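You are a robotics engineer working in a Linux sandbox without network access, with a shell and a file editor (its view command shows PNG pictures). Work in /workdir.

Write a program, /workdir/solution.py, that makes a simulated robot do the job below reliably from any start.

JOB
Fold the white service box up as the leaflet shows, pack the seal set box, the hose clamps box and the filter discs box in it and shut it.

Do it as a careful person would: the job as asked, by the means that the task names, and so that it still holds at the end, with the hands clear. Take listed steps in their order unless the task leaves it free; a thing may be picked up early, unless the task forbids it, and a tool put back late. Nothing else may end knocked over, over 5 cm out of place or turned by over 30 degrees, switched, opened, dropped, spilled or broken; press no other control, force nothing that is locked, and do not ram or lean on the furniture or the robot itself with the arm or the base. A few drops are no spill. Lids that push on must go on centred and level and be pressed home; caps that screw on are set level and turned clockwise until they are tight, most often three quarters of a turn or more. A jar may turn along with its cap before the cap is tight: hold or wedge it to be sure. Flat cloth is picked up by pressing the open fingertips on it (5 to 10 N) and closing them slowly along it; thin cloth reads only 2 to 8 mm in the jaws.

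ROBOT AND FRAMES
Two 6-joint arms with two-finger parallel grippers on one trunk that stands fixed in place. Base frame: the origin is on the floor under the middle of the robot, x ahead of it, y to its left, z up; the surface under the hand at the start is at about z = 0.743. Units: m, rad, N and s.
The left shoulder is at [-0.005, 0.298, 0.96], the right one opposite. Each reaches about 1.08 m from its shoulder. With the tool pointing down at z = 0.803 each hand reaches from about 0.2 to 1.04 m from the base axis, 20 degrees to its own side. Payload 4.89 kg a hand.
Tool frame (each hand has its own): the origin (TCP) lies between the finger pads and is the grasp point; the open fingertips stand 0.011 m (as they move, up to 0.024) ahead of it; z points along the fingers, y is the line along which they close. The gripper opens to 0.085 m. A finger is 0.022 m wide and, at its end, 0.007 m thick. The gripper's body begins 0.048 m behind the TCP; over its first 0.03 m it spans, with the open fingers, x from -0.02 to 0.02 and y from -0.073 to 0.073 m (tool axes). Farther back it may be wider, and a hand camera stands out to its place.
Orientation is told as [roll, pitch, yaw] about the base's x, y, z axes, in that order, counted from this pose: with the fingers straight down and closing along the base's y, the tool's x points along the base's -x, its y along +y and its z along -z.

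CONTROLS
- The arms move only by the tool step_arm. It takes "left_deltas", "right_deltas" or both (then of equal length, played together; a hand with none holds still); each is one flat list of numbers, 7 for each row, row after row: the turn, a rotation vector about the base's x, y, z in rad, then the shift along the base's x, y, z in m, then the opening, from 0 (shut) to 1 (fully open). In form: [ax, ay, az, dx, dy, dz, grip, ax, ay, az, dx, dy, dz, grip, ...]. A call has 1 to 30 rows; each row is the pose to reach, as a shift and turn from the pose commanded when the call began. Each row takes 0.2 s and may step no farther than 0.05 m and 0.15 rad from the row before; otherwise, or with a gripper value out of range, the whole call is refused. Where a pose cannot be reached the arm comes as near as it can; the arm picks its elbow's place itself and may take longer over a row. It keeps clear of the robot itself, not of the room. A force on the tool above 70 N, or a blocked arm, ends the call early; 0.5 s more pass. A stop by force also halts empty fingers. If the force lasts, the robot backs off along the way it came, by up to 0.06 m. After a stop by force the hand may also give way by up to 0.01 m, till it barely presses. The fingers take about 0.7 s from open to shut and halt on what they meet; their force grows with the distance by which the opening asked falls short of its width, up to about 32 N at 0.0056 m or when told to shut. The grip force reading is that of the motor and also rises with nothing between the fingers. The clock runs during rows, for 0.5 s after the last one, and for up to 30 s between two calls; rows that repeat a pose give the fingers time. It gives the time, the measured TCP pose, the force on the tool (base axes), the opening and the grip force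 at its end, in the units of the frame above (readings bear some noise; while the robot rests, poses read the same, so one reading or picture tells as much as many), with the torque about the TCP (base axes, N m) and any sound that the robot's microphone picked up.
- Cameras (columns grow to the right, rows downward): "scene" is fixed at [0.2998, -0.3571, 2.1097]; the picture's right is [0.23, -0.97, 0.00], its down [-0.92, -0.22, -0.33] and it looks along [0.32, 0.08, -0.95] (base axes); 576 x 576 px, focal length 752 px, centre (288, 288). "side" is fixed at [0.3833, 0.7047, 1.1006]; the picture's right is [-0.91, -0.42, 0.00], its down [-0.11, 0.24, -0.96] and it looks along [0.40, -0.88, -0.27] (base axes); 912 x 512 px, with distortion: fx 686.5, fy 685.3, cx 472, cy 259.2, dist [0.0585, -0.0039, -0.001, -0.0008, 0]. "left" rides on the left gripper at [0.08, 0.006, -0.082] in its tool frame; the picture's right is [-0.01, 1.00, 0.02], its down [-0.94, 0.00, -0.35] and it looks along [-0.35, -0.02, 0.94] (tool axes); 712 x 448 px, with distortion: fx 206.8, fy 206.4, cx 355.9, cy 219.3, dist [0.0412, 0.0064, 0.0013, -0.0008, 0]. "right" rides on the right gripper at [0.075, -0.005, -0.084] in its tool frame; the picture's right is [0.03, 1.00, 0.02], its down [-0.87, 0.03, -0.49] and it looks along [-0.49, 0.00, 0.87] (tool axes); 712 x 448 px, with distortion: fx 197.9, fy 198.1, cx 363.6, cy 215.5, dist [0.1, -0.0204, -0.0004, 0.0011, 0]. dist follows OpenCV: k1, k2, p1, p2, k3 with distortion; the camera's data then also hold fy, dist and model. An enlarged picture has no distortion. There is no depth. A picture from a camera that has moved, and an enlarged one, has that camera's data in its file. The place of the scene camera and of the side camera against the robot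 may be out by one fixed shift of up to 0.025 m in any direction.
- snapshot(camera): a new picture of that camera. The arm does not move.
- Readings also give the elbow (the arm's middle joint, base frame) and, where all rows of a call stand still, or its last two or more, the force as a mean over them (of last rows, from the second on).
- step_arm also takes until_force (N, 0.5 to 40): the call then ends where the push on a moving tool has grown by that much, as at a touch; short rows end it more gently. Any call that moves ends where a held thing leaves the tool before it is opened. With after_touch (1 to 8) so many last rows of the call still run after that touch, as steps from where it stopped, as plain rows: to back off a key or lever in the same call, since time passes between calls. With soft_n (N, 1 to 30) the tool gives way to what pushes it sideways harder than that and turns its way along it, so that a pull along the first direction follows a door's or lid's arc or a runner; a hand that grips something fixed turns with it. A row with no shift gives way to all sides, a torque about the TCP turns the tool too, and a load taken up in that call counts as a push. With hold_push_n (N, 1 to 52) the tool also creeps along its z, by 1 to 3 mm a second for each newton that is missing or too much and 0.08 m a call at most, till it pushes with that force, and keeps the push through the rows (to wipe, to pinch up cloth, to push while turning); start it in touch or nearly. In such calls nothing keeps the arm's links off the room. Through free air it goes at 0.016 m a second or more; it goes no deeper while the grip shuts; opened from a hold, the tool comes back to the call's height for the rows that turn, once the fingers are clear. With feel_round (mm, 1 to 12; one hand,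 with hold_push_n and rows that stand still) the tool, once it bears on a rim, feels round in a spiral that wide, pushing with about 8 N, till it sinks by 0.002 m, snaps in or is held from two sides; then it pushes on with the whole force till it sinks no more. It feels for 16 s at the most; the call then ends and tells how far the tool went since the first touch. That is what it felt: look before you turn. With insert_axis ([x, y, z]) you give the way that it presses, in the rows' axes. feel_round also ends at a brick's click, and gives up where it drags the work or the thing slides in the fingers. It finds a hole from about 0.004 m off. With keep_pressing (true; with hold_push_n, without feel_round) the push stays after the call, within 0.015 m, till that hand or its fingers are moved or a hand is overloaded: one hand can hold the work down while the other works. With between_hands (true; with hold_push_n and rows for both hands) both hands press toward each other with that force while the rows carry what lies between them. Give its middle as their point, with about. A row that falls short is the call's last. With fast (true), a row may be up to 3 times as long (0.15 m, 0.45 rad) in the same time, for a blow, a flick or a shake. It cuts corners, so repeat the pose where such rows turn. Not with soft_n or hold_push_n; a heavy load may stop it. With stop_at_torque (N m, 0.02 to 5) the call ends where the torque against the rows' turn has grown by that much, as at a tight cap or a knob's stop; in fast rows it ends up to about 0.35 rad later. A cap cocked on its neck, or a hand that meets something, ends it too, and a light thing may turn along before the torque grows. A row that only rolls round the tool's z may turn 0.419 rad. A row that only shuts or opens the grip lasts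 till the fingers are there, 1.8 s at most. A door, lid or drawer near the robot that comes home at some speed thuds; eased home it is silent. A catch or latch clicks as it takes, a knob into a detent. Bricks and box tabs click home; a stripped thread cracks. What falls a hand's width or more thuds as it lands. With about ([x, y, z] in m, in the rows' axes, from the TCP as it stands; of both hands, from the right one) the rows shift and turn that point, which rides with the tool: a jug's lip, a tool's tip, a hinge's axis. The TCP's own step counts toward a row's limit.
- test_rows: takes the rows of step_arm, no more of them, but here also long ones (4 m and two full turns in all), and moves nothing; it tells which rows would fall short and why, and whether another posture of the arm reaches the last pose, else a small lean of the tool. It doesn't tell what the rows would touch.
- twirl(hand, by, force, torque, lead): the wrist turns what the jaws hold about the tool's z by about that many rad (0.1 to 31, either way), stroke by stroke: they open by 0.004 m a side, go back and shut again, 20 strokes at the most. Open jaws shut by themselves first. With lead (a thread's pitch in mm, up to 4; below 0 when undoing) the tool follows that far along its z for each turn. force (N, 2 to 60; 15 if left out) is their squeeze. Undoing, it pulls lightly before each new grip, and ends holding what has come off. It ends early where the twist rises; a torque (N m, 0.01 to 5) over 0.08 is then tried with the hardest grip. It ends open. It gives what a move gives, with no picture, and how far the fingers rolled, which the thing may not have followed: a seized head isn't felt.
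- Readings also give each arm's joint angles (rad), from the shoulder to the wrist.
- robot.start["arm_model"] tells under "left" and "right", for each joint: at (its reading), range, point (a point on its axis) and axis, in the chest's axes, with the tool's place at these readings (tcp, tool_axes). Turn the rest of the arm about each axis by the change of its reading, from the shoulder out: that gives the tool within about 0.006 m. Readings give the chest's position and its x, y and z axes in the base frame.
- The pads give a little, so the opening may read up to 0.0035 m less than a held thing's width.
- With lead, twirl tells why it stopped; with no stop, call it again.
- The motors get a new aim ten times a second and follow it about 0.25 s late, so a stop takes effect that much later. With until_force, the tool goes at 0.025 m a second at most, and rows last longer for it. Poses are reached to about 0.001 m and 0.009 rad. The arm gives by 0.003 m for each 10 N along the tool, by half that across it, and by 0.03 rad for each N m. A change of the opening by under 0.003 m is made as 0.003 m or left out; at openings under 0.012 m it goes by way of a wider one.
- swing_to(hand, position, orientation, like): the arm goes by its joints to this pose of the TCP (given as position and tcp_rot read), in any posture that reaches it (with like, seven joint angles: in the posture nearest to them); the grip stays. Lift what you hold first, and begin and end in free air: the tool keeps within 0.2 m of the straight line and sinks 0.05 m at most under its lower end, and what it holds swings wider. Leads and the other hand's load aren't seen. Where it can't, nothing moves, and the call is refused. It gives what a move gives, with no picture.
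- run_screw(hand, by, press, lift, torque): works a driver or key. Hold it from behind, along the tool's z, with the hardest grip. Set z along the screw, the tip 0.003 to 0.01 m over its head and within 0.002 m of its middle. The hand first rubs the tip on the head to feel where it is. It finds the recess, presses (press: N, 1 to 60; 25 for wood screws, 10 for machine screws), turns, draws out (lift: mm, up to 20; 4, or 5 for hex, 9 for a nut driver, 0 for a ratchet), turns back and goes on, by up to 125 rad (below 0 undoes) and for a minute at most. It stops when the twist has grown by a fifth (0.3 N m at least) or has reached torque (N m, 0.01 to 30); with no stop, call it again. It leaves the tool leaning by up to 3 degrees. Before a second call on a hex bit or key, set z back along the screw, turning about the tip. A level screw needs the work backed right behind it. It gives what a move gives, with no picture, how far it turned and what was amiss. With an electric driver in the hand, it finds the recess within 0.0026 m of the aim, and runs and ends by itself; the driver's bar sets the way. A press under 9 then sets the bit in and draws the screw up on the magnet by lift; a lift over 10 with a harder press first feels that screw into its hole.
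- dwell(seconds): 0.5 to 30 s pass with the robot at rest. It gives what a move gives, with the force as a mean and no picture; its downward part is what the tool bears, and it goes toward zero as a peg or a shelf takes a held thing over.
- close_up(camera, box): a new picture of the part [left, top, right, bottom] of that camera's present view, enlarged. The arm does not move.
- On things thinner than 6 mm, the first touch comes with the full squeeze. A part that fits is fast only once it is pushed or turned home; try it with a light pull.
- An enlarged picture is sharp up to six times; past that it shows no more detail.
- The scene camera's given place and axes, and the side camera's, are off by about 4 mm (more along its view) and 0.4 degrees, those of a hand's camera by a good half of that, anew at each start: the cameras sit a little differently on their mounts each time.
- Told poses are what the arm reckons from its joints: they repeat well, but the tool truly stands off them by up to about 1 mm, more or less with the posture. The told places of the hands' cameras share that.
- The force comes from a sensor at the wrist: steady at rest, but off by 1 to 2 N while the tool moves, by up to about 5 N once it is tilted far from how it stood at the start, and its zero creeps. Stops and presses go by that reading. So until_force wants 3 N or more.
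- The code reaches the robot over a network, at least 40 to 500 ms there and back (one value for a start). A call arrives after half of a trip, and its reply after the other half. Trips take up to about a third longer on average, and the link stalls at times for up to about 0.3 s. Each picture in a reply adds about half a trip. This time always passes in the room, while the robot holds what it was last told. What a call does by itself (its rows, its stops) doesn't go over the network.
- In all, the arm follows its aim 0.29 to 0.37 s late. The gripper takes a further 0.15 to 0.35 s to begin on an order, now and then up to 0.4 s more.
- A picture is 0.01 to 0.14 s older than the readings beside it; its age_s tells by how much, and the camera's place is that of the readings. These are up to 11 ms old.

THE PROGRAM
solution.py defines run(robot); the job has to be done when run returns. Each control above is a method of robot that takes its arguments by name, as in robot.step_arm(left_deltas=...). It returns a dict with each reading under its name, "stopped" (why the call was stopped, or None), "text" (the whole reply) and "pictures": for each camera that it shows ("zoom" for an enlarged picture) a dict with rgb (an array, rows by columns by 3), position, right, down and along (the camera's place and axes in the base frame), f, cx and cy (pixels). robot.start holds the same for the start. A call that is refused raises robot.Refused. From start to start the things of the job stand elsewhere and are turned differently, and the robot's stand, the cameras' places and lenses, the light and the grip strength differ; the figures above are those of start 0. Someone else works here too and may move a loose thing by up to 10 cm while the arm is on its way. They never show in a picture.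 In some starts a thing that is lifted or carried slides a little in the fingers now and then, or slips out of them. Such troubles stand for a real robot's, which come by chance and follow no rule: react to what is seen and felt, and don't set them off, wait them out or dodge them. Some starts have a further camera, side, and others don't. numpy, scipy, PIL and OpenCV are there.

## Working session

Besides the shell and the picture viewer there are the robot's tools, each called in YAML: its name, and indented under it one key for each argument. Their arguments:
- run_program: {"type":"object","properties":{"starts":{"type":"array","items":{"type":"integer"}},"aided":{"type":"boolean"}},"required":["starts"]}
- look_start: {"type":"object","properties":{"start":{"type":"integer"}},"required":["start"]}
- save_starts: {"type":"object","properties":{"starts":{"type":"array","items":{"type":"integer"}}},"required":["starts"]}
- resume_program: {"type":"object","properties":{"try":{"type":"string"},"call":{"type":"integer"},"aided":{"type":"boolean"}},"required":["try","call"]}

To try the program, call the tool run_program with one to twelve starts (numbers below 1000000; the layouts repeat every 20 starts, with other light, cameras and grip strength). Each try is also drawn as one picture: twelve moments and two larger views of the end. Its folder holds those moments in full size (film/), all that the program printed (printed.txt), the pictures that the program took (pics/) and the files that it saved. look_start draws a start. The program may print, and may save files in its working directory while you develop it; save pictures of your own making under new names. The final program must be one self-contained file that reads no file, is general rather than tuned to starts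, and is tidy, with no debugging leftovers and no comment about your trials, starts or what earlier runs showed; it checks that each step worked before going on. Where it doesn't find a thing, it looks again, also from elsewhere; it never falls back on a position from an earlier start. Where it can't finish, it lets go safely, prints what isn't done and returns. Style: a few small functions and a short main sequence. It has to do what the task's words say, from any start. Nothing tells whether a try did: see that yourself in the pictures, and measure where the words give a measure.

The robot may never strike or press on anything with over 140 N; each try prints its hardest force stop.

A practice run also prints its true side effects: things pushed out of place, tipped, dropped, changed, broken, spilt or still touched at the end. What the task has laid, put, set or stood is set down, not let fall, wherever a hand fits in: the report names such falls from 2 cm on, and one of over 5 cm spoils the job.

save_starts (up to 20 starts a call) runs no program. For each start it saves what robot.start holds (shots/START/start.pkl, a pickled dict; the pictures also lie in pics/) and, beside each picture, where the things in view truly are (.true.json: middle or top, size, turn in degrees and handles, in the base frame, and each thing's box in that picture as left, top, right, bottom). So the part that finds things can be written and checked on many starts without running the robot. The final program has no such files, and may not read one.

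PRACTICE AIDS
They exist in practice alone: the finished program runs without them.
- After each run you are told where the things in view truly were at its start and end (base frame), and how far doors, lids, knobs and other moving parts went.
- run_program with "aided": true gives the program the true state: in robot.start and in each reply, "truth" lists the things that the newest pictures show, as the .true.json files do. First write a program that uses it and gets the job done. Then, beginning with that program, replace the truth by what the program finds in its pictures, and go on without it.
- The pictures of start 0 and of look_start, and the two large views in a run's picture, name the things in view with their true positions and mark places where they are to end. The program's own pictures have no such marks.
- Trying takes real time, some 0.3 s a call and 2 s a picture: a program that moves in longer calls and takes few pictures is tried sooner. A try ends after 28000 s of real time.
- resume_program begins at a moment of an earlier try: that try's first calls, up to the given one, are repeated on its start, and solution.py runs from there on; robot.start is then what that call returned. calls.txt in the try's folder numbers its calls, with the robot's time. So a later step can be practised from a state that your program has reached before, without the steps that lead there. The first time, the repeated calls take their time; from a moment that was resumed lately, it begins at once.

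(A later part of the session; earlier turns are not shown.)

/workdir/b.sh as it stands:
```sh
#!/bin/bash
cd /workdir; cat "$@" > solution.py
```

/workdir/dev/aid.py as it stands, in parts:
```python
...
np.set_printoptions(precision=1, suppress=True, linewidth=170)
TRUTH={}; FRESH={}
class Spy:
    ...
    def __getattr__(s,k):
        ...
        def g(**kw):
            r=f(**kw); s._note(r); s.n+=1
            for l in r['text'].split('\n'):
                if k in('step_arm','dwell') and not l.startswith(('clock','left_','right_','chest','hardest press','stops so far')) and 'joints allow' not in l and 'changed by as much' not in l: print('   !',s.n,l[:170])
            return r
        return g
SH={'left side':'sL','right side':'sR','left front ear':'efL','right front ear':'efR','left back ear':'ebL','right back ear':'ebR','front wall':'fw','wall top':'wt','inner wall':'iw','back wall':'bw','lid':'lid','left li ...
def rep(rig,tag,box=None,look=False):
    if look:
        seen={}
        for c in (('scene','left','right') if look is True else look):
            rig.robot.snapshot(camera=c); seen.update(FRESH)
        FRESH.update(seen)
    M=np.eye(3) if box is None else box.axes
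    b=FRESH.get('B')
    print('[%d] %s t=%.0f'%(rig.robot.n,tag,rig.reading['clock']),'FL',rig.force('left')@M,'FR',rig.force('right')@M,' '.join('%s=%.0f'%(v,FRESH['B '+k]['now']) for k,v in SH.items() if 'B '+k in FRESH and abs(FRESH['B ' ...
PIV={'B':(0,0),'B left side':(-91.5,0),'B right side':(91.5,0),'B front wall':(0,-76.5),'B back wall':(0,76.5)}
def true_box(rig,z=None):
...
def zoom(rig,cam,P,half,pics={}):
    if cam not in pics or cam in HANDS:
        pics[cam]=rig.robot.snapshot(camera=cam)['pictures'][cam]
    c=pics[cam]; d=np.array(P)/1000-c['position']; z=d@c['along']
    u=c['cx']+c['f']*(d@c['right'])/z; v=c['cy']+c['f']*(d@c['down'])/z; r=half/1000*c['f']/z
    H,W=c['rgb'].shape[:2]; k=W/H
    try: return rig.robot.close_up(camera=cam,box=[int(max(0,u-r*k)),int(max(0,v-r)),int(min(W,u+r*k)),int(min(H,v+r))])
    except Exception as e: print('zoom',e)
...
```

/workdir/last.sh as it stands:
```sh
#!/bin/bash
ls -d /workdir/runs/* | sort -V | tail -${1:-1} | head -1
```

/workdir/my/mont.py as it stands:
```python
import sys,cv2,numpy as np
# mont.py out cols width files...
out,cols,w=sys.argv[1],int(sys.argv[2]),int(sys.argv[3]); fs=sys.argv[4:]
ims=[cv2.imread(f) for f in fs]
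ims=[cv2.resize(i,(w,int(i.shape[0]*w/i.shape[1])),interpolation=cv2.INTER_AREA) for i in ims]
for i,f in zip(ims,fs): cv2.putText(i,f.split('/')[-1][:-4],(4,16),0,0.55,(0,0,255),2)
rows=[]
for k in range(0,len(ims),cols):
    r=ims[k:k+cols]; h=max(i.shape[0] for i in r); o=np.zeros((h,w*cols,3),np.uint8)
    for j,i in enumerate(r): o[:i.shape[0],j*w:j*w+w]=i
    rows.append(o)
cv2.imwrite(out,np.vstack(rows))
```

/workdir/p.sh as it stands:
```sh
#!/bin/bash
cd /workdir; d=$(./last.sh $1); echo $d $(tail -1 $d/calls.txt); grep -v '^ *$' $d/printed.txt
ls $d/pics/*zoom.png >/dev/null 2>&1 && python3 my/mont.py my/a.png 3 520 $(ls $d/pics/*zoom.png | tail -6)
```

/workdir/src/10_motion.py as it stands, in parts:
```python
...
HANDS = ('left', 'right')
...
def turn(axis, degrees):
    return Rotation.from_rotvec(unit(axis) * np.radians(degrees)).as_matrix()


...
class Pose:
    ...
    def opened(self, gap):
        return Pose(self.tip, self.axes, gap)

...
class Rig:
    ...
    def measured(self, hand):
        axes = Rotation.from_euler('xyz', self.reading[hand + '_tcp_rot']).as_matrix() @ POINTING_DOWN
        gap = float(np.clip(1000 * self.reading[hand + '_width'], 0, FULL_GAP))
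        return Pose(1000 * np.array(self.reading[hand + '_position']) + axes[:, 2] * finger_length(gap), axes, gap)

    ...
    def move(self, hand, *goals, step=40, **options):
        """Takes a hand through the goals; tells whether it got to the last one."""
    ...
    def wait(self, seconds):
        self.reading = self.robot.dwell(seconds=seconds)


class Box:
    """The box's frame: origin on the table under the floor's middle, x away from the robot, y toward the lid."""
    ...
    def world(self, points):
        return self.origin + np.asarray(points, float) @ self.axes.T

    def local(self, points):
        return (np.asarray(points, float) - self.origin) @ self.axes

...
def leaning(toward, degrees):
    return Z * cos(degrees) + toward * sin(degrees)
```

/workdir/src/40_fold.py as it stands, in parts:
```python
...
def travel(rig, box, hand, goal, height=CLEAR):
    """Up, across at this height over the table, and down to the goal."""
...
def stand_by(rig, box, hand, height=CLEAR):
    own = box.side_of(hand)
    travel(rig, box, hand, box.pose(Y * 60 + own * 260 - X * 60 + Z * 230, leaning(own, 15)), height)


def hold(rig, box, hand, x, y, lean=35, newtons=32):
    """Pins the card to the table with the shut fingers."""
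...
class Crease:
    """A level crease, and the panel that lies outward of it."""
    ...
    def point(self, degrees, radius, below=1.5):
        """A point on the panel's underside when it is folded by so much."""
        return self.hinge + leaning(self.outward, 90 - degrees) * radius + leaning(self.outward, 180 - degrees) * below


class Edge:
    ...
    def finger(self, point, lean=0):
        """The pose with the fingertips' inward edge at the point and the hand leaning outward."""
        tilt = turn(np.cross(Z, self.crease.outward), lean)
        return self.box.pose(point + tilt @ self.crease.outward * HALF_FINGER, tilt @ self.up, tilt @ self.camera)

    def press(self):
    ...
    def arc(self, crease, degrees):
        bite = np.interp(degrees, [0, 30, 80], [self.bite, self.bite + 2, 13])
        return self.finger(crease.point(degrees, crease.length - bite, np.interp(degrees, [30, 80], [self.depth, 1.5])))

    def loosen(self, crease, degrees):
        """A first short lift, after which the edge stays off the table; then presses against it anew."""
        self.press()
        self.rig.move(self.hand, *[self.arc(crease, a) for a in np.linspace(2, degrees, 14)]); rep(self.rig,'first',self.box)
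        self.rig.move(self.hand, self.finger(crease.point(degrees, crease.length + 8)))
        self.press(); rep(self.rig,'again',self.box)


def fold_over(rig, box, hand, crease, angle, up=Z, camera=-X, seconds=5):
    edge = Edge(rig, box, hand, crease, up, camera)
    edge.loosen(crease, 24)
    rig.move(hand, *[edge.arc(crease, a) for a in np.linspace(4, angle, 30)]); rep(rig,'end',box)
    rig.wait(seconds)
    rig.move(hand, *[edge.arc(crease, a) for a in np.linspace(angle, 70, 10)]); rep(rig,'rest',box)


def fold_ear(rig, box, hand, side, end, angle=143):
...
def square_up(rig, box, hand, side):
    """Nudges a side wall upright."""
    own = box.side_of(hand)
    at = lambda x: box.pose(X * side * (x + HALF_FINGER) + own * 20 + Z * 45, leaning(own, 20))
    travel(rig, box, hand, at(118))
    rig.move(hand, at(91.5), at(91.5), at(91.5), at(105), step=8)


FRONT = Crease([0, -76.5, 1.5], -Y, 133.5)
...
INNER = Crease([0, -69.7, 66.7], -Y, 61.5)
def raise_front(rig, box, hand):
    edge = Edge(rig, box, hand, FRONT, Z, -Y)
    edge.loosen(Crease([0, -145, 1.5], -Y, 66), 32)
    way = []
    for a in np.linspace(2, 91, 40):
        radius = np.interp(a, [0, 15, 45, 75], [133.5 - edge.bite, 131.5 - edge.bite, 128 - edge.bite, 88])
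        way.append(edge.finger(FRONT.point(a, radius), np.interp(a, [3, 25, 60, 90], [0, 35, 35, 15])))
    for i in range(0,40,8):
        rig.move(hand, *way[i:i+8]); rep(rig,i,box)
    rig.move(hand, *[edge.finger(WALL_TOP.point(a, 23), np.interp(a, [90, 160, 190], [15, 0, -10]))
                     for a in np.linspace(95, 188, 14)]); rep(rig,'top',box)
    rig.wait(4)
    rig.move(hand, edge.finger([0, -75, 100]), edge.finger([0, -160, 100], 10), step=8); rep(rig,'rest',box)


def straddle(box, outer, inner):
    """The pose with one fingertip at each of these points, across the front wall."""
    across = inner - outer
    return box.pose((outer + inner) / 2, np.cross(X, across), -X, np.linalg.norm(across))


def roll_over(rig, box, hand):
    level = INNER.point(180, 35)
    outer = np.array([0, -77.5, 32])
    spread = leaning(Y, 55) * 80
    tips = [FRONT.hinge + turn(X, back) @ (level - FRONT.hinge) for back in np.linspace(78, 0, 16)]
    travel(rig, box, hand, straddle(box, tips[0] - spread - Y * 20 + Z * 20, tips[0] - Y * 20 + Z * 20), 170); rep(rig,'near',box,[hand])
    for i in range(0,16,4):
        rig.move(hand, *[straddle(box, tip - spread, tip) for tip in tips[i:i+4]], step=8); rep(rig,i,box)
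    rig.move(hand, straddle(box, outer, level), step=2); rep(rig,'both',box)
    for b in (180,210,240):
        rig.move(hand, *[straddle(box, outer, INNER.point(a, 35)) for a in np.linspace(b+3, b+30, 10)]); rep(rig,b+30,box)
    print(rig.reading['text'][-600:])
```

View /workdir/my/a.png

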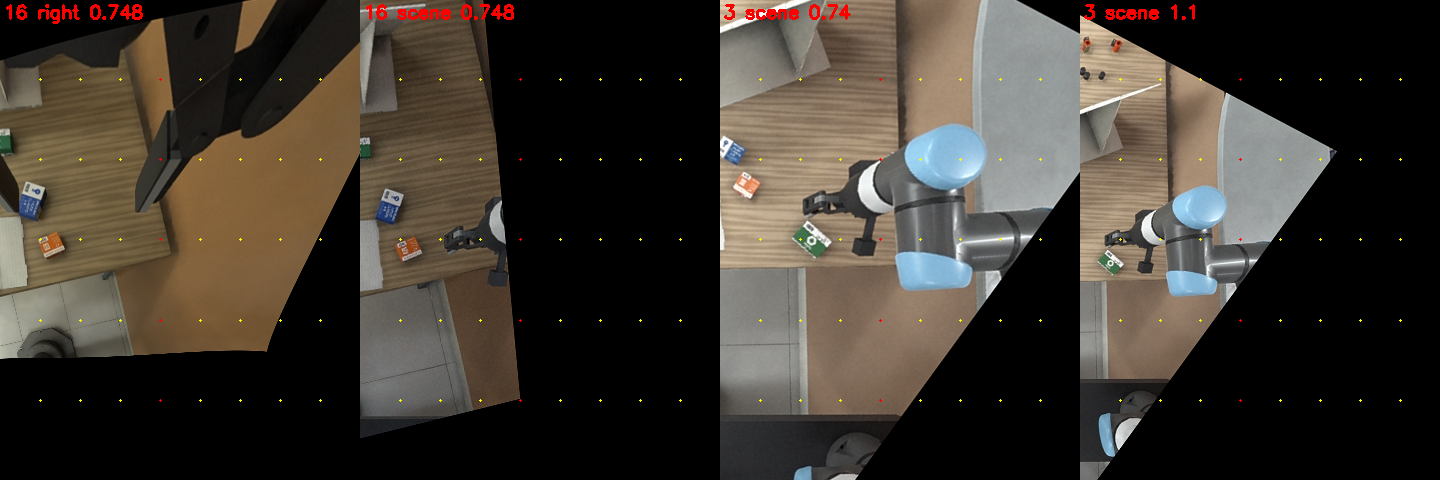

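```bash
cd /workdir
python3 - <<'E'
s=open('/workdir/src/40_fold.py').read()
s=s.replace("edge.loosen(Crease([0, -145, 1.5], -Y, 66), 32)","""edge.press()
    for a0 in range(0,36,6):
        rig.move(hand, *[edge.arc(FRONT,a) for a in np.linspace(a0+1,a0+6,6)]); rep(rig,a0+6,box)
    rig.move(hand, edge.finger(FRONT.point(30,145))); edge.press(); rep(rig,'again',box)""")
s=s.replace("[0, 35, 35, 15]","[0, 25, 30, 15]")
open('/workdir/src/40_fold.py','w').write(s)
s=open('/workdir/dev/aid.py').read()
s=s.replace("""' '.join('%s=%.0f'%(v,FRESH['B '+k]['now']) for k,v in SH.items() if 'B '+k in FRESH and abs(FRESH['B '+k]['now'])>0.6), (b['centre'],b['yaw'],b['tilt']) if b else '')""","""' '.join('%s=%s'%(v,n) for v,n in now.items() if LAST.get(v,0)!=n)); LAST.update(now)""")
s=s.replace("    b=FRESH.get('B')\n","    b=FRESH.get('B'); now={v:round(FRESH['B '+k]['now']) for k,v in SH.items() if 'B '+k in FRESH}\n    if b: now['B']=(b['centre'],b['yaw'],b['tilt'])\n")
s=s.replace("TRUTH={};","LAST={}; TRUTH={};")
s=s.replace("            return r\n","            if 'leant' in r['text'] and r.get('stopped'): raise RuntimeError('leant')\n            return r\n")
open('/workdir/dev/aid.py','w').write(s)
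E
cat > dev/t.py <<'E'
def trial(rig):
    box=true_box(rig); L,F=box.lid_hand,box.front_hand
    for side in (1,-1):
        hold(rig,box,L,-side*22,35); rep(rig,'hold',box)
        fold_over(rig,box,F,Crease([side*91.5,-15,1.5],X*side,64.5),155,leaning(-Y,20))
        stand_by(rig,box,F)
        box=true_box(rig,box.origin[2])
    for side in (1,-1):
        fold_ear(rig,box,F,side,-1)
    stand_by(rig,box,F); stand_by(rig,box,L); box=true_box(rig,box.origin[2])
    hold(rig,box,F,0,-10,25)
    for side in (1,-1):
        fold_ear(rig,box,L,side,1); square_up(rig,box,L,side)
    stand_by(rig,box,L); stand_by(rig,box,F); box=true_box(rig,box.origin[2])
    hold(rig,box,L,0,30,25);  rep(rig,'sq',box,[F])
    raise_front(rig,box,F)
    roll_over(rig,box,F)
    zoom(rig,F,box.world([0,-70,40]),50)
E
./b.sh src/10_motion.py src/40_fold.py dev/aid.py dev/t.py; ls shots/6/pics
```

```text
000_left.json
000_left.png
000_left.true.json
000_right.json
000_right.png
000_right.true.json
000_scene.json
000_scene.png
000_scene.true.json
000_side.json
000_side.png
000_side.true.json
```

run_program:
  starts: [6]
  aided: true

```text
start 6: the program ran to its end; ended at 312 s after 104 calls; force stops 0; side effects: kit pack is still touched; kit pack front is still touched; kit pack inner is still touched; picture: runs/023_start6/film.png
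truly, at the start (base frame, m): white service box middle [0.66, -0.043, 0.734], turned 7.0 degrees; seal set box middle [0.753, -0.327, 0.741], turned 141.0 degrees; white service box inside top [0.66, -0.042, 0.735], turned 7.0 degrees; hose clamps box middle [0.726, -0.457, 0.741], turned -166.0 degrees; filter discs box middle [0.648, -0.353, 0.742], turned -34.0 degrees; white service box back wall middle [0.646, 0.065, 0.734], turned to -0.0 degrees (shut 90.0, open 0.0); white service box lid middle [0.633, 0.168, 0.734], turned to 0.0 degrees (shut 90.0, open 0.0); white service box left back ear middle [0.524, 0.043, 0.734], turned to 0.0 degrees (shut 90.0, open 0.0); white service box right back ear middle [0.77, 0.074, 0.734], turned to 0.0 degrees (shut 90.0, open 0.0); white service box left lid wing middle [0.522, 0.158, 0.734], turned to 0.0 degrees (shut 90.0, open 0.0); white service box right lid wing middle [0.743, 0.186, 0.734], turned to 0.0 degrees (shut 90.0, open 0.0); white service box left side middle [0.537, -0.059, 0.734], turned to 0.0 degrees (shut 90.0, open 0.0); white service box lid flap middle [0.62, 0.267, 0.734], turned to -0.0 degrees (shut 90.0, open 0.0); white service box right side middle [0.783, -0.028, 0.734], turned to -0.0 degrees (shut 90.0, open 0.0); white service box front wall middle [0.674, -0.152, 0.734], turned to -0.0 degrees (shut 90.0, open 0.0); white service box left front ear middle [0.55, -0.161, 0.734], turned to -0.0 degrees (shut 90.0, open 0.0)
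truly, at the end (base frame, m): white service box middle [0.659, -0.045, 0.734], turned 7.0 degrees; seal set box middle [0.753, -0.327, 0.741], turned 141.0 degrees; white service box inside top [0.659, -0.043, 0.735], turned 7.0 degrees; hose clamps box middle [0.726, -0.457, 0.741], turned -166.0 degrees; filter discs box middle [0.648, -0.353, 0.742], turned -34.0 degrees; white service box wall top middle [0.668, -0.118, 0.798], turned to 97.5 degrees (shut 90.0, open 0.0); white service box inner wall middle [0.667, -0.104, 0.767], turned to 64.1 degrees (shut 90.0, open 0.0); white service box front wall middle [0.669, -0.121, 0.766], turned to 89.1 degrees (shut 90.0, open 0.0); white service box right front ear middle [0.73, -0.11, 0.766], turned to 89.6 degrees (shut 90.0, open 0.0); white service box left front ear middle [0.607, -0.125, 0.766], turned to 89.6 degrees (shut 90.0, open 0.0); white service box right back ear middle [0.711, 0.039, 0.766], turned to 82.7 degrees (shut 90.0, open 0.0); white service box left back ear middle [0.588, 0.024, 0.766], turned to 82.3 degrees (shut 90.0, open 0.0); white service box back wall middle [0.646, 0.064, 0.734], turned to 0.0 degrees (shut 90.0, open 0.0); white service box right side middle [0.75, -0.033, 0.766], turned to 90.3 degrees (shut 90.0, open 0.0); white service box left side middle [0.569, -0.056, 0.766], turned to 90.3 degrees (shut 90.0, open 0.0); white service box lid middle [0.633, 0.167, 0.734], turned to -0.0 degrees (shut 90.0, open 0.0)
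truly, parts that move: white service box back wall turns from 90 (shut) to 0 (open) degrees: -0 at the start, -0 to -0 on the way, 0 at the end; white service box lid turns from 90 (shut) to 0 (open) degrees: 0 at the start, 0 to 0 on the way, -0 at the end; white service box left back ear turns from 90 (shut) to 0 (open) degrees: 0 at the start, -47.5 to 141.7 on the way, 82.3 at the end; white service box right back ear turns from 90 (shut) to 0 (open) degrees: 0 at the start, -35 to 141.8 on the way, 82.7 at the end; white service box left lid wing turns from 90 (shut) to 0 (open) degrees: 0 at the start, 0 to 0 on the way, 0 at the end; white service box right lid wing turns from 90 (shut) to 0 (open) degrees: 0 at the start, 0 to 0 on the way, 0 at the end; white service box left side turns from 90 (shut) to 0 (open) degrees: 0 at the start, 0 to 152 on the way, 90.3 at the end; white service box lid flap turns from 90 (shut) to 0 (open) degrees: -0 at the start, -0 to -0 on the way, 0 at the end
```

```bash
cd /workdir && ./p.sh
```

```text
/workdir/runs/023_start6 104 311.9 s close_up
[6] hold t=11 FL [-2.   0.6 29.6] FR [ 0.2 -0.   0.1] B=([0.66, -0.043, 0.734], 7.0, 0)
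   push -1.6 1.5 [7.6 0.9 2.2]
[10] first t=23 FL [-2.8  0.5 30.2] FR [10.3 -0.1 -0.9] sR=22 B=([0.66, -0.044, 0.734], 7.0, 0)
   push -1.6 1.5 [2.7 0.8 3.7]
   push -1.6 3.4 [8.9 1.6 3. ]
[13] again t=29 FL [-2.8  0.3 30.4] FR [9.2 1.3 3. ] sR=5
[14] end t=36 FL [-2.6  0.4 29.8] FR [ 8.8  1.1 13.4] sR=145 efR=-21 ebR=-21
[16] rest t=45 FL [-3.1  0.6 30.4] FR [-0.3 -0.1 -0.2] sR=87 efR=-16 ebR=-16
[23] hold t=57 FL [-3.1  0.7 30.1] FR [ 0.5 -0.1 -0.5] B=([0.659, -0.043, 0.734], 7.0, 0)
   push -1.0 1.5 [-7.1  0.2  5.5]
[27] first t=67 FL [-1.5  0.7 29.4] FR [-10.5  -1.1   0.1] sL=19
   push -1.0 1.5 [-5.1 -0.9  6. ]
   push -1.0 2.6 [-6.8  0.2  6.4]
   push -1.0 3.2 [-11.    0.1   7.5]
[31] again t=74 FL [-0.5 -0.  29. ] FR [-10.7  -0.8   8.9] sL=3 B=([0.66, -0.043, 0.734], 7.0, 0)
[32] end t=80 FL [ 0.5  0.4 29. ] FR [-13.   -1.8  14.9] sL=148 efL=-27 ebL=-27
[34] rest t=89 FL [-0.4  0.8 30. ] FR [1.  0.1 1.2] sL=88 efL=-24 ebL=-24
[38] 143 t=106 FL [-0.3  0.2 29.6] FR [-0.4 -1.4  0.3] sR=83 efR=144
[40] rest t=115 FL [-0.8  0.8 29.7] FR [0.4 0.6 0.4] sR=82 efR=83
[42] 143 t=126 FL [-0.7  0.9 30.1] FR [ 1.6 -0.9  0.7] sL=86 efL=143
[44] rest t=136 FL [-0.4  1.1 29.7] FR [ 0.7 -0.5  0.2] sL=85 efL=83
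[54] 143 t=170 FL [-1.4  0.7  0.6] FR [-0.2  0.4 30.2] ebR=142 B=([0.659, -0.043, 0.734], 7.0, 0)
[56] rest t=179 FL [-0.9  0.  -1.3] FR [-0.2  0.6 30.2] ebR=83
[60] 143 t=197 FL [-0.8  0.8 -0.3] FR [-0.   0.4 30.2] sL=82 sR=88 ebL=142
[62] rest t=206 FL [0.3 0.3 0.9] FR [-0.1  0.2 30. ] ebL=82
[72] sq t=232 FL [-4.1  3.  29. ] FR [ 0.7  0.3 -0.4] sL=90
   push -2.8 1.5 [-1.8 -9.7  4.6]
[77] 6 t=244 FL [-3.6  3.6 29.1] FR [ 0.5 -8.5 -0.3] fw=3 wt=2 iw=2
[78] 12 t=246 FL [-3.4  3.1 28.9] FR [-0.1 -8.1  2. ] fw=4 wt=7 iw=7
[79] 18 t=248 FL [-3.8  3.6 28.7] FR [ 0.1 -7.9  1.4] fw=8 wt=9 iw=9
[80] 24 t=250 FL [-3.4  3.3 28.8] FR [-0.5 -6.4  1.1] fw=12 wt=12 iw=11
[81] 30 t=252 FL [-2.1  1.1 28.3] FR [-0.1 -5.2  2.3] fw=16 wt=14 iw=13
[82] 36 t=254 FL [-2.2  1.  28.2] FR [ 1.  -0.6 -0.2] fw=2 wt=-1 iw=0
   push -2.8 1.5 [-0.2 -8.2  4.4]
[84] again t=261 FL [-1.7  1.3 28.3] FR [ 0.2 -8.8  4.9] 
[85] 0 t=263 FL [-2.1  1.5 28.6] FR [ 0.2 -5.3  0.5] fw=11 wt=9 iw=8
[86] 8 t=266 FL [-1.8  1.1 28.1] FR [ 0.3 -4.3 -0.5] sL=89 fw=26 wt=12 iw=11
[87] 16 t=268 FL [-1.8  1.2 28.4] FR [ 0.7 -2.5 -0.3] sL=87 sR=86 efL=84 efR=84 fw=48 wt=9 iw=8
[88] 24 t=271 FL [-1.5  1.4 28.3] FR [ 0.7 -2.4  0.8] sL=86 sR=85 efL=87 efR=87 fw=71 wt=6 iw=5
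[89] 32 t=273 FL [-1.8  1.6 28.4] FR [ 1.1 -2.4 -0.8] efL=90 efR=90 fw=89 wt=5 iw=4
[90] top t=277 FL [-1.7  1.2 27.9] FR [-3.2 -1.5  8.7] sR=86 efL=97 efR=98 fw=91 wt=74 iw=13
[92] rest t=287 FL [-1.6  1.  28.2] FR [ 0.5 -0.4 -0.4] sL=87 sR=87 efL=85 efR=85 fw=50 wt=42 iw=2
[94] near t=291 FL [-1.5  1.1 28.3] FR [ 1.  -0.6 -0.4] 
[95] 0 t=294 FL [-1.6  1.2 28.2] FR [ 1.  -0.9 -0.9] efL=86 fw=56
[96] 4 t=296 FL [-1.4  1.2 28.2] FR [ 1.2 -1.8  0.2] sL=86 sR=86 efL=88 efR=88 fw=75
[97] 8 t=298 FL [-1.6  1.1 28.6] FR [ 0.8 -2.1  0.5] efL=92 efR=92 fw=90 wt=50
[98] 12 t=299 FL [-1.5  1.2 28.1] FR [ 0.9 -1.8  5.9] sL=87 sR=87 efL=94 efR=94 wt=73 iw=10
[99] both t=302 FL [-1.6  1.5 28.5] FR [ 1.  -5.6  1.5] sL=88 sR=88 efL=95 efR=95 wt=83 iw=9
[100] 210 t=305 FL [-1.5  1.9 27.9] FR [-1.4 -6.1  5.2] sL=90 sR=90 efL=93 efR=93 wt=93 iw=42
[101] 240 t=308 FL [-1.7  1.6 28.3] FR [2.  2.9 6.4] efL=90 efR=90 wt=99 iw=61
[102] 270 t=311 FL [-1.4 -2.6 28.2] FR [ 3.9 14.5  4.6] fw=89 wt=98 iw=64 B=([0.659, -0.044, 0.734], 7.0, 0)
_force: 61.2
left_joint angles: [0.314, 0.798, 0.0, 1.644, 2.653, 1.171, -1.098]
left_elbow: [0.3469, 0.319, 1.2571]
right_position: [0.6675, -0.1081, 0.7904]
right_tcp_rot: [-0.005, -0.003, 0.12]
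right_ft_force: [2.1, 14.9, 4.6]
right_ft_torque: [0.76, 0.79, 0.05]
right_width: 0.0391
right_gripper_force: 57.5
right_joint angles: [0.278, 0.695, 0.0, 1.585, 2.281, 1.576, 0.157]
right_elbow: [0.3192, -0.3391, 1.287]
right joints allow a turn about the tool's z of: [2.793, -3.142]
chest position: [-0.0006, 0.0004, 0.96]
chest axes: [[1.0, 0.0, 0.0007], [0.0, 1.0, -0.0003], [-0.0007, 0.0003, 1.0]]
```

```bash
cd /workdir && cat > dev/t.py <<'E'
def trial(rig):
    box=true_box(rig); L,F=box.lid_hand,box.front_hand
    for h in HANDS: print(box.local(rig.measured(h).tip))
    zoom(rig,'side',box.world([0,-70,60]),90)
    zoom(rig,F,box.world([0,-70,40]),70)
    zoom(rig,L,box.world([0,-70,30]),70)
    rig.wait(3); rep(rig,'w',box); print(rig.reading['right_width'],rig.reading['right_ft_torque'])
E
./b.sh src/10_motion.py src/40_fold.py dev/aid.py dev/t.py
```

```text
(no output)
```

resume_program:
  try: "023_start6"
  call: 102
  aided: true

```text
start 6: the program ran to its end; ended at 318 s after 8 calls; force stops 0; side effects: kit pack is still touched; kit pack front is still touched; kit pack inner is still touched; picture: runs/024_start6/film.png
truly, at the start (base frame, m): white service box middle [0.66, -0.043, 0.734], turned 7.0 degrees; seal set box middle [0.753, -0.327, 0.741], turned 141.0 degrees; white service box inside top [0.66, -0.042, 0.735], turned 7.0 degrees; hose clamps box middle [0.726, -0.457, 0.741], turned -166.0 degrees; filter discs box middle [0.648, -0.353, 0.742], turned -34.0 degrees; white service box back wall middle [0.646, 0.065, 0.734], turned to -0.0 degrees (shut 90.0, open 0.0); white service box lid middle [0.633, 0.168, 0.734], turned to 0.0 degrees (shut 90.0, open 0.0); white service box left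 back ear middle [0.524, 0.043, 0.734], turned to 0.0 degrees (shut 90.0, open 0.0); white service box right back ear middle [0.77, 0.074, 0.734], turned to 0.0 degrees (shut 90.0, open 0.0); white service box left lid wing middle [0.522, 0.158, 0.734], turned to 0.0 degrees (shut 90.0, open 0.0); white service box right lid wing middle [0.743, 0.186, 0.734], turned to 0.0 degrees (shut 90.0, open 0.0); white service box left side middle [0.537, -0.059, 0.734], turned to 0.0 degrees (shut 90.0, open 0.0); white service box lid flap middle [0.62, 0.267, 0.734], turned to -0.0 degrees (shut 90.0, open 0.0); white service box right side middle [0.783, -0.028, 0.734], turned to -0.0 degrees (shut 90.0, open 0.0); white service box front wall middle [0.674, -0.152, 0.734], turned to -0.0 degrees (shut 90.0, open 0.0); white service box left front ear middle [0.55, -0.161, 0.734], turned to -0.0 degrees (shut 90.0, open 0.0)
truly, at the end (base frame, m): white service box middle [0.659, -0.045, 0.734], turned 7.0 degrees; seal set box middle [0.753, -0.327, 0.741], turned 141.0 degrees; white service box inside top [0.659, -0.044, 0.735], turned 7.0 degrees; hose clamps box middle [0.726, -0.457, 0.741], turned -166.0 degrees; filter discs box middle [0.648, -0.353, 0.742], turned -34.0 degrees; white service box wall top middle [0.668, -0.119, 0.798], turned to 96.7 degrees (shut 90.0, open 0.0); white service box inner wall middle [0.667, -0.105, 0.768], turned to 65.1 degrees (shut 90.0, open 0.0); white service box front wall middle [0.669, -0.122, 0.766], turned to 89.1 degrees (shut 90.0, open 0.0); white service box left front ear middle [0.607, -0.126, 0.766], turned to 89.6 degrees (shut 90.0, open 0.0); white service box right back ear middle [0.711, 0.039, 0.766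], turned to 82.7 degrees (shut 90.0, open 0.0); white service box left back ear middle [0.588, 0.024, 0.766], turned to 82.3 degrees (shut 90.0, open 0.0); white service box back wall middle [0.646, 0.063, 0.734], turned to 0.0 degrees (shut 90.0, open 0.0); white service box right side middle [0.75, -0.034, 0.766], turned to 90.3 degrees (shut 90.0, open 0.0); white service box left side middle [0.569, -0.057, 0.766], turned to 90.3 degrees (shut 90.0, open 0.0); white service box lid middle [0.633, 0.166, 0.734], turned to -0.0 degrees (shut 90.0, open 0.0); white service box right lid wing middle [0.743, 0.184, 0.734], turned to 0.0 degrees (shut 90.0, open 0.0)
truly, parts that move: white service box back wall turns from 90 (shut) to 0 (open) degrees: -0 at the start, -0 to -0 on the way, 0 at the end; white service box lid turns from 90 (shut) to 0 (open) degrees: 0 at the start, 0 to 0 on the way, -0 at the end; white service box left back ear turns from 90 (shut) to 0 (open) degrees: 0 at the start, -47.5 to 141.7 on the way, 82.3 at the end; white service box right back ear turns from 90 (shut) to 0 (open) degrees: 0 at the start, -35 to 141.8 on the way, 82.7 at the end; white service box left lid wing turns from 90 (shut) to 0 (open) degrees: 0 at the start, 0 to 0 on the way, 0 at the end; white service box right lid wing turns from 90 (shut) to 0 (open) degrees: 0 at the start, 0 to 0 on the way, 0 at the end; white service box left side turns from 90 (shut) to 0 (open) degrees: 0 at the start, 0 to 152 on the way, 90.3 at the end; white service box lid flap turns from 90 (shut) to 0 (open) degrees: -0 at the start, -0 to -0 on the way, 0 at the end
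```

```bash
cd /workdir && ./p.sh
```

```text
/workdir/runs/024_start6 110 318.1 s dwell
[ 0.7 19.9  6.5]
[  0.3 -64.5  35.4]
[8] w t=318 FL [-0.7 -4.9 27.3] FR [ 1.9 11.7  5.2] sL=90 sR=90 efL=90 ebL=82 ebR=83 fw=89 wt=97 iw=65 B=([0.659, -0.045, 0.734], 7.0, 0)
0.0384 [0.87, 0.12, 0.03]
```

View /workdir/my/a.png

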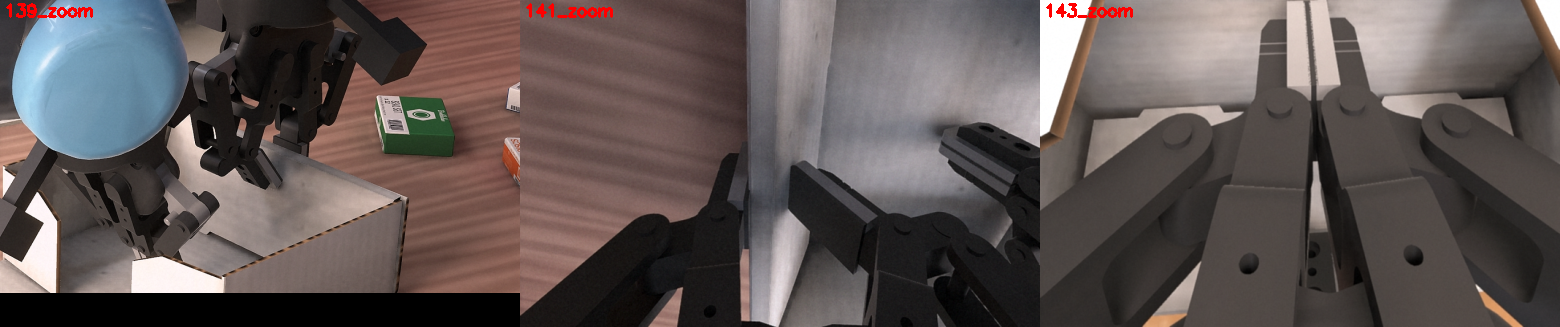

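```bash
cd /workdir
python3 - <<'E'
s=open('/workdir/src/40_fold.py').read()
s=s[:s.index('def roll_over')]+'''def roll_over(rig, box, hand):
    level, outer = INNER.point(180, 49), np.array([0, -78, 10])
    tips = [FRONT.hinge + turn(X, back) @ (INNER.point(180, 49 + back / 10) - FRONT.hinge) for back in np.linspace(84, 0, 16)]
    spread = level - outer
    travel(rig, box, hand, straddle(box, tips[0] - spread, tips[0]), 170); rep(rig,'near',box,[hand])
    for i in range(0,16,4):
        rig.move(hand, *[straddle(box, tip - spread, tip) for tip in tips[i:i+4]], step=8); rep(rig,i,box)
    for b in range(180,270,15):
        rig.move(hand, *[straddle(box, outer + Z * (a - 180) / 90 * 14.7, INNER.point(a, 49 - (a - 180) / 90 * 7)) for a in np.linspace(b+3, b+15, 5)]); rep(rig,b+15,box); print(rig.reading[hand+'_width'],rig.told[hand].gap)
    rig.move(hand, *[rig.told[hand].opened(0)]*5); rep(rig,'shut',box); print(rig.reading[hand+'_width'])
'''
open('/workdir/src/40_fold.py','w').write(s)
E
cat > dev/t.py <<'E'
def trial(rig):
    box=Box([659.3,-43.3,732.5],7.2); L,F=box.lid_hand,box.front_hand
    roll_over(rig,box,F)
    zoom(rig,'side',box.world([0,-70,60]),90)
    zoom(rig,L,box.world([0,-70,30]),70)
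    rig.move(F,*[rig.told[F].opened(50)]*5); rep(rig,'open',box)
    zoom(rig,F,box.world([0,-70,40]),70)
E
./b.sh src/10_motion.py src/40_fold.py dev/aid.py dev/t.py
```

```text
(no output)
```

resume_program:
  try: "023_start6"
  call: 92
  aided: true

```text
start 6: the program ran to its end; ended at 291 s after 1 calls; force stops 0; side effects: kit pack is still touched; picture: runs/025_start6/film.png
truly, at the start (base frame, m): white service box middle [0.66, -0.043, 0.734], turned 7.0 degrees; seal set box middle [0.753, -0.327, 0.741], turned 141.0 degrees; white service box inside top [0.66, -0.042, 0.735], turned 7.0 degrees; hose clamps box middle [0.726, -0.457, 0.741], turned -166.0 degrees; filter discs box middle [0.648, -0.353, 0.742], turned -34.0 degrees; white service box back wall middle [0.646, 0.065, 0.734], turned to -0.0 degrees (shut 90.0, open 0.0); white service box lid middle [0.633, 0.168, 0.734], turned to 0.0 degrees (shut 90.0, open 0.0); white service box left back ear middle [0.524, 0.043, 0.734], turned to 0.0 degrees (shut 90.0, open 0.0); white service box right back ear middle [0.77, 0.074, 0.734], turned to 0.0 degrees (shut 90.0, open 0.0); white service box left lid wing middle [0.522, 0.158, 0.734], turned to 0.0 degrees (shut 90.0, open 0.0); white service box right lid wing middle [0.743, 0.186, 0.734], turned to 0.0 degrees (shut 90.0, open 0.0); white service box left side middle [0.537, -0.059, 0.734], turned to 0.0 degrees (shut 90.0, open 0.0); white service box lid flap middle [0.62, 0.267, 0.734], turned to -0.0 degrees (shut 90.0, open 0.0); white service box right side middle [0.783, -0.028, 0.734], turned to -0.0 degrees (shut 90.0, open 0.0); white service box front wall middle [0.674, -0.152,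 0.734], turned to -0.0 degrees (shut 90.0, open 0.0); white service box left front ear middle [0.55, -0.161, 0.734], turned to -0.0 degrees (shut 90.0, open 0.0)
truly, at the end (base frame, m): white service box middle [0.659, -0.043, 0.734], turned 7.0 degrees; seal set box middle [0.753, -0.327, 0.741], turned 141.0 degrees; white service box inside top [0.659, -0.041, 0.735], turned 7.0 degrees; hose clamps box middle [0.726, -0.457, 0.741], turned -166.0 degrees; filter discs box middle [0.648, -0.353, 0.742], turned -34.0 degrees; white service box right back ear middle [0.713, 0.041, 0.768], turned to 82.7 degrees (shut 90.0, open 0.0); white service box left back ear middle [0.586, 0.026, 0.768], turned to 82.3 degrees (shut 90.0, open 0.0); white service box back wall middle [0.646, 0.066, 0.734], turned to -0.0 degrees (shut 90.0, open 0.0); white service box right side middle [0.752, -0.032, 0.766], turned to 87.0 degrees (shut 90.0, open 0.0); white service box left side middle [0.567, -0.054, 0.766], turned to 87.1 degrees (shut 90.0, open 0.0); white service box inner wall middle [0.673, -0.157, 0.822], turned to 1.5 degrees (shut 90.0, open 0.0); white service box right front ear middle [0.732, -0.11, 0.768], turned to 84.8 degrees (shut 90.0, open 0.0); white service box left front ear middle [0.605, -0.126, 0.768], turned to 84.8 degrees (shut 90.0, open 0.0); white service box front wall middle [0.671, -0.14, 0.759], turned to 50.3 degrees (shut 90.0, open 0.0); white service box wall top middle [0.674, -0.16, 0.787], turned to 42.5 degrees (shut 90.0, open 0.0); white service box lid middle [0.633, 0.169, 0.734], turned to -0.0 degrees (shut 90.0, open 0.0)
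truly, parts that move: white service box back wall turns from 90 (shut) to 0 (open) degrees: -0 at the start, -0 to -0 on the way, -0 at the end; white service box lid turns from 90 (shut) to 0 (open) degrees: 0 at the start, 0 to 0 on the way, -0 at the end; white service box left back ear turns from 90 (shut) to 0 (open) degrees: 0 at the start, -47.5 to 141.7 on the way, 82.3 at the end; white service box right back ear turns from 90 (shut) to 0 (open) degrees: 0 at the start, -35 to 141.8 on the way, 82.7 at the end; white service box left lid wing turns from 90 (shut) to 0 (open) degrees: 0 at the start, 0 to 0 on the way, 0 at the end; white service box right lid wing turns from 90 (shut) to 0 (open) degrees: 0 at the start, 0 to 0 on the way, 0 at the end; white service box left side turns from 90 (shut) to 0 (open) degrees: 0 at the start, 0 to 152 on the way, 87.1 at the end; white service box lid flap turns from 90 (shut) to 0 (open) degrees: -0 at the start, -0 to -0 on the way, 0 at the end
```

```bash
cd /workdir && ./p.sh
```

```text
/workdir/runs/025_start6 93 290.9 s step_arm
   ! 1 the right forearm leant on something, up to 40 N
   ! 1 stopped in row 17 (right hand): the arm was blocked; the commanded pose is now the measured one
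obot)))
         ~~~~~^^^^^^^^^^^^^^^^^
  File "solution.py", line 360, in trial
    roll_over(rig,box,F)
    ~~~~~~~~~^^^^^^^^^^^
  File "solution.py", line 287, in roll_over
    travel(rig, box, hand, straddle(box, tips[0] - spread, tips[0]), 170); rep(rig,'near',box,[hand])
    ~~~~~~^^^^^^^^^^^^^^^^^^^^^^^^^^^^^^^^^^^^^^^^^^^^^^^^^^^^^^^^^^^^^^^
  File "solution.py", line 144, in travel
    return rig.move(hand, *way)
           ~~~~~~~~^^^^^^^^^^^^
  File "solution.py", line 89, in move
    self.reading = self.robot.step_arm(**{hand + '_deltas': self.rows(hand, part)}, **options)
                   ~~~~~~~~~~~~~~~~~~~^^^^^^^^^^^^^^^^^^^^^^^^^^^^^^^^^^^^^^^^^^^^^^^^^^^^^^^^
  File "solution.py", line 311, in g
    if 'leant' in r['text'] and r.get('stopped'): raise RuntimeError('leant')
                                                  ^^^^^^^^^^^^^^^^^^^^^^^^^^^
RuntimeError: leant
```

View /workdir/my/a.png

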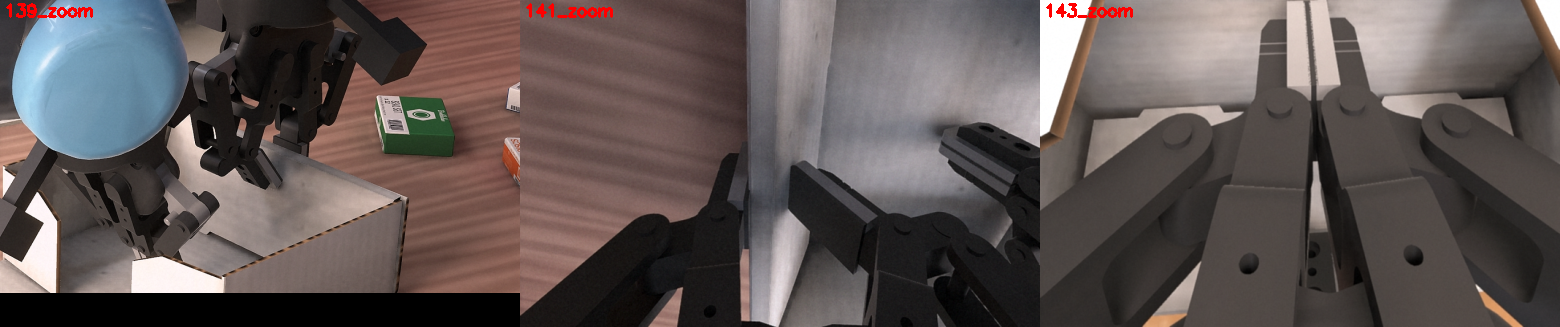

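```bash
cd /workdir && python3 - <<'E'
s=open('/workdir/src/40_fold.py').read()
a=s.index("    tips = [FRONT.hinge"); b=s.index("    for b in range(180,270,15)")
s=s[:a]+'''    way = []
    for back in np.linspace(80, 0, 16):
        tip = FRONT.hinge + turn(X, back) @ (INNER.point(180, 49 + back / 4) - FRONT.hinge)
        way.append(straddle(box, tip - turn(X, -back / 4) @ (level - outer), tip))
    travel(rig, box, hand, way[0], 150); rep(rig,'near',box,[hand])
    for i in range(0,16,4):
        rig.move(hand, *way[i:i+4], step=8); rep(rig,i,box)
'''+s[b:]
s=s.replace("np.interp(a, [3, 25, 60, 90], [0, 25, 30, 15])","np.interp(a, [5, 65, 90], [0, 30, 15])")
open('/workdir/src/40_fold.py','w').write(s)
E
sed -i 's#^ls \$d/pics#rm -f my/a.png; ls $d/pics#' p.sh
./b.sh src/10_motion.py src/40_fold.py dev/aid.py dev/t.py
```

```text
(no output)
```

resume_program:
  try: "023_start6"
  call: 92
  aided: true

```text
start 6: the program ran to its end; ended at 322 s after 20 calls; force stops 0; side effects: kit pack is still touched; kit pack inner is still touched; picture: runs/026_start6/film.png
truly, at the start (base frame, m): white service box middle [0.66, -0.043, 0.734], turned 7.0 degrees; seal set box middle [0.753, -0.327, 0.741], turned 141.0 degrees; white service box inside top [0.66, -0.042, 0.735], turned 7.0 degrees; hose clamps box middle [0.726, -0.457, 0.741], turned -166.0 degrees; filter discs box middle [0.648, -0.353, 0.742], turned -34.0 degrees; white service box back wall middle [0.646, 0.065, 0.734], turned to -0.0 degrees (shut 90.0, open 0.0); white service box lid middle [0.633, 0.168, 0.734], turned to 0.0 degrees (shut 90.0, open 0.0); white service box left back ear middle [0.524, 0.043, 0.734], turned to 0.0 degrees (shut 90.0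, open 0.0); white service box right back ear middle [0.77, 0.074, 0.734], turned to 0.0 degrees (shut 90.0, open 0.0); white service box left lid wing middle [0.522, 0.158, 0.734], turned to 0.0 degrees (shut 90.0, open 0.0); white service box right lid wing middle [0.743, 0.186, 0.734], turned to 0.0 degrees (shut 90.0, open 0.0); white service box left side middle [0.537, -0.059, 0.734], turned to 0.0 degrees (shut 90.0, open 0.0); white service box lid flap middle [0.62, 0.267, 0.734], turned to -0.0 degrees (shut 90.0, open 0.0); white service box right side middle [0.783, -0.028, 0.734], turned to -0.0 degrees (shut 90.0, open 0.0); white service box front wall middle [0.674, -0.152, 0.734], turned to -0.0 degrees (shut 90.0, open 0.0); white service box left front ear middle [0.55, -0.161, 0.734], turned to -0.0 degrees (shut 90.0, open 0.0)
truly, at the end (base frame, m): white service box middle [0.659, -0.046, 0.734], turned 7.0 degrees; seal set box middle [0.753, -0.327, 0.741], turned 141.0 degrees; white service box inside top [0.659, -0.044, 0.735], turned 7.0 degrees; hose clamps box middle [0.726, -0.457, 0.741], turned -166.0 degrees; filter discs box middle [0.648, -0.353, 0.742], turned -34.0 degrees; white service box front wall middle [0.669, -0.123, 0.766], turned to 88.6 degrees (shut 90.0, open 0.0); white service box inner wall middle [0.666, -0.099, 0.772], turned to 57.9 degrees (shut 90.0, open 0.0); white service box wall top middle [0.668, -0.12, 0.799], turned to 90.0 degrees (shut 90.0, open 0.0); white service box left front ear middle [0.607, -0.126, 0.766], turned to 89.5 degrees (shut 90.0, open 0.0); white service box right back ear middle [0.711, 0.038, 0.766], turned to 82.6 degrees (shut 90.0, open 0.0); white service box left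 back ear middle [0.587, 0.023, 0.766], turned to 82.2 degrees (shut 90.0, open 0.0); white service box back wall middle [0.645, 0.063, 0.734], turned to 0.0 degrees (shut 90.0, open 0.0); white service box right side middle [0.75, -0.034, 0.766], turned to 89.9 degrees (shut 90.0, open 0.0); white service box left side middle [0.568, -0.057, 0.766], turned to 90.0 degrees (shut 90.0, open 0.0); white service box lid middle [0.632, 0.166, 0.734], turned to -0.0 degrees (shut 90.0, open 0.0); white service box right lid wing middle [0.742, 0.183, 0.734], turned to 0.0 degrees (shut 90.0, open 0.0)
truly, parts that move: white service box back wall turns from 90 (shut) to 0 (open) degrees: -0 at the start, -0 to 1.5 on the way, 0 at the end; white service box lid turns from 90 (shut) to 0 (open) degrees: 0 at the start, 0 to 0 on the way, -0 at the end; white service box left back ear turns from 90 (shut) to 0 (open) degrees: 0 at the start, 0 to 82.3 on the way, 82.2 at the end; white service box right back ear turns from 90 (shut) to 0 (open) degrees: 0 at the start, 0 to 82.7 on the way, 82.6 at the end; white service box left lid wing turns from 90 (shut) to 0 (open) degrees: 0 at the start, 0 to 0 on the way, 0 at the end; white service box right lid wing turns from 90 (shut) to 0 (open) degrees: 0 at the start, 0 to 0 on the way, 0 at the end; white service box left side turns from 90 (shut) to 0 (open) degrees: 0 at the start, 0 to 90 on the way, 90 at the end; white service box lid flap turns from 90 (shut) to 0 (open) degrees: -0 at the start, -0 to -0 on the way, -0 at the end
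```

```bash
cd /workdir && ./p.sh
```

```text
/workdir/runs/026_start6 112 321.5 s close_up
[2] near t=291 FL [-2.1  2.  29.1] FR [ 0.5 -0.2  0.2] sL=87 sR=87 efL=85 efR=85 ebL=82 ebR=83 fw=50 wt=42 iw=2 B=([0.659, -0.043, 0.734], 7.0, 0)
[3] 0 t=294 FL [-1.3  1.3 28.4] FR [ 0.4 -1.1 -0.9] sR=86 efL=86 efR=86 fw=60 wt=43
[4] 4 t=296 FL [-1.7  1.5 28.6] FR [ 0.3 -1.1  0.9] sL=86 efL=88 efR=88 fw=76 wt=48
[5] 8 t=299 FL [-1.3  1.8 28.6] FR [ 0.2 -2.1  0.1] efL=93 efR=93 fw=90 wt=56 iw=4
[6] 12 t=301 FL [-1.4  1.6 28.5] FR [-0.  -3.5  5.5] sL=88 sR=88 efL=95 efR=95 wt=77 iw=16
   ! 7 stopped in row 5 (right hand): the held thing left the tool; the commanded pose is now the measured one
[7] 195 t=305 FL [-0.8  1.4  3.2] FR [ 0.5 -0.8  1.9] sL=89 sR=89 efL=90 efR=90 wt=78 iw=26
0.0699 69.92572722540764
[8] 210 t=307 FL [-0.4  1.7  2.3] FR [ 0.3 -1.   2.4] fw=88 wt=87 iw=31 B=([0.659, -0.041, 0.734], 7.0, 0)
0.0572 57.72985193979707
   ! 9 stopped in row 5 (right hand): the held thing left the tool; the commanded pose is now the measured one
[9] 225 t=309 FL [ 0.3 -0.   0.5] FR [ 1.  -0.4  1.7] sL=90 sR=90 wt=93 iw=37 B=([0.659, -0.042, 0.734], 7.0, 0)
0.046 45.36159037495055
[10] 240 t=311 FL [-0.1  0.1 -0.2] FR [1.8 1.5 2.5] fw=89 wt=96 iw=51 B=([0.658, -0.041, 0.734], 7.0, 0)
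0.0333 33.08681564522664
[11] 255 t=313 FL [-0.1  0.   0.5] FR [ 0.5 -0.2  0.5] iw=65 B=([0.658, -0.042, 0.734], 7.0, 0)
0.0224 21.1559288881633
[12] 270 t=315 FL [ 0.3 -1.7  2.2] FR [0.7 5.3 7. ] iw=66 bw=2 B=([0.659, -0.044, 0.736], 7.0, 2)
0.022 9.799999999999997
[13] shut t=317 FL [ 0.2 -1.5  2.2] FR [0.1 4.4 6.7] wt=94 iw=68 bw=1 B=([0.659, -0.045, 0.735], 7.0, 1)
0.0217
[18] open t=321 FL [-0.7  0.6  0.4] FR [0.2 0.1 3.4] wt=90 iw=58 bw=0 B=([0.659, -0.046, 0.734], 7.0, 0)
```

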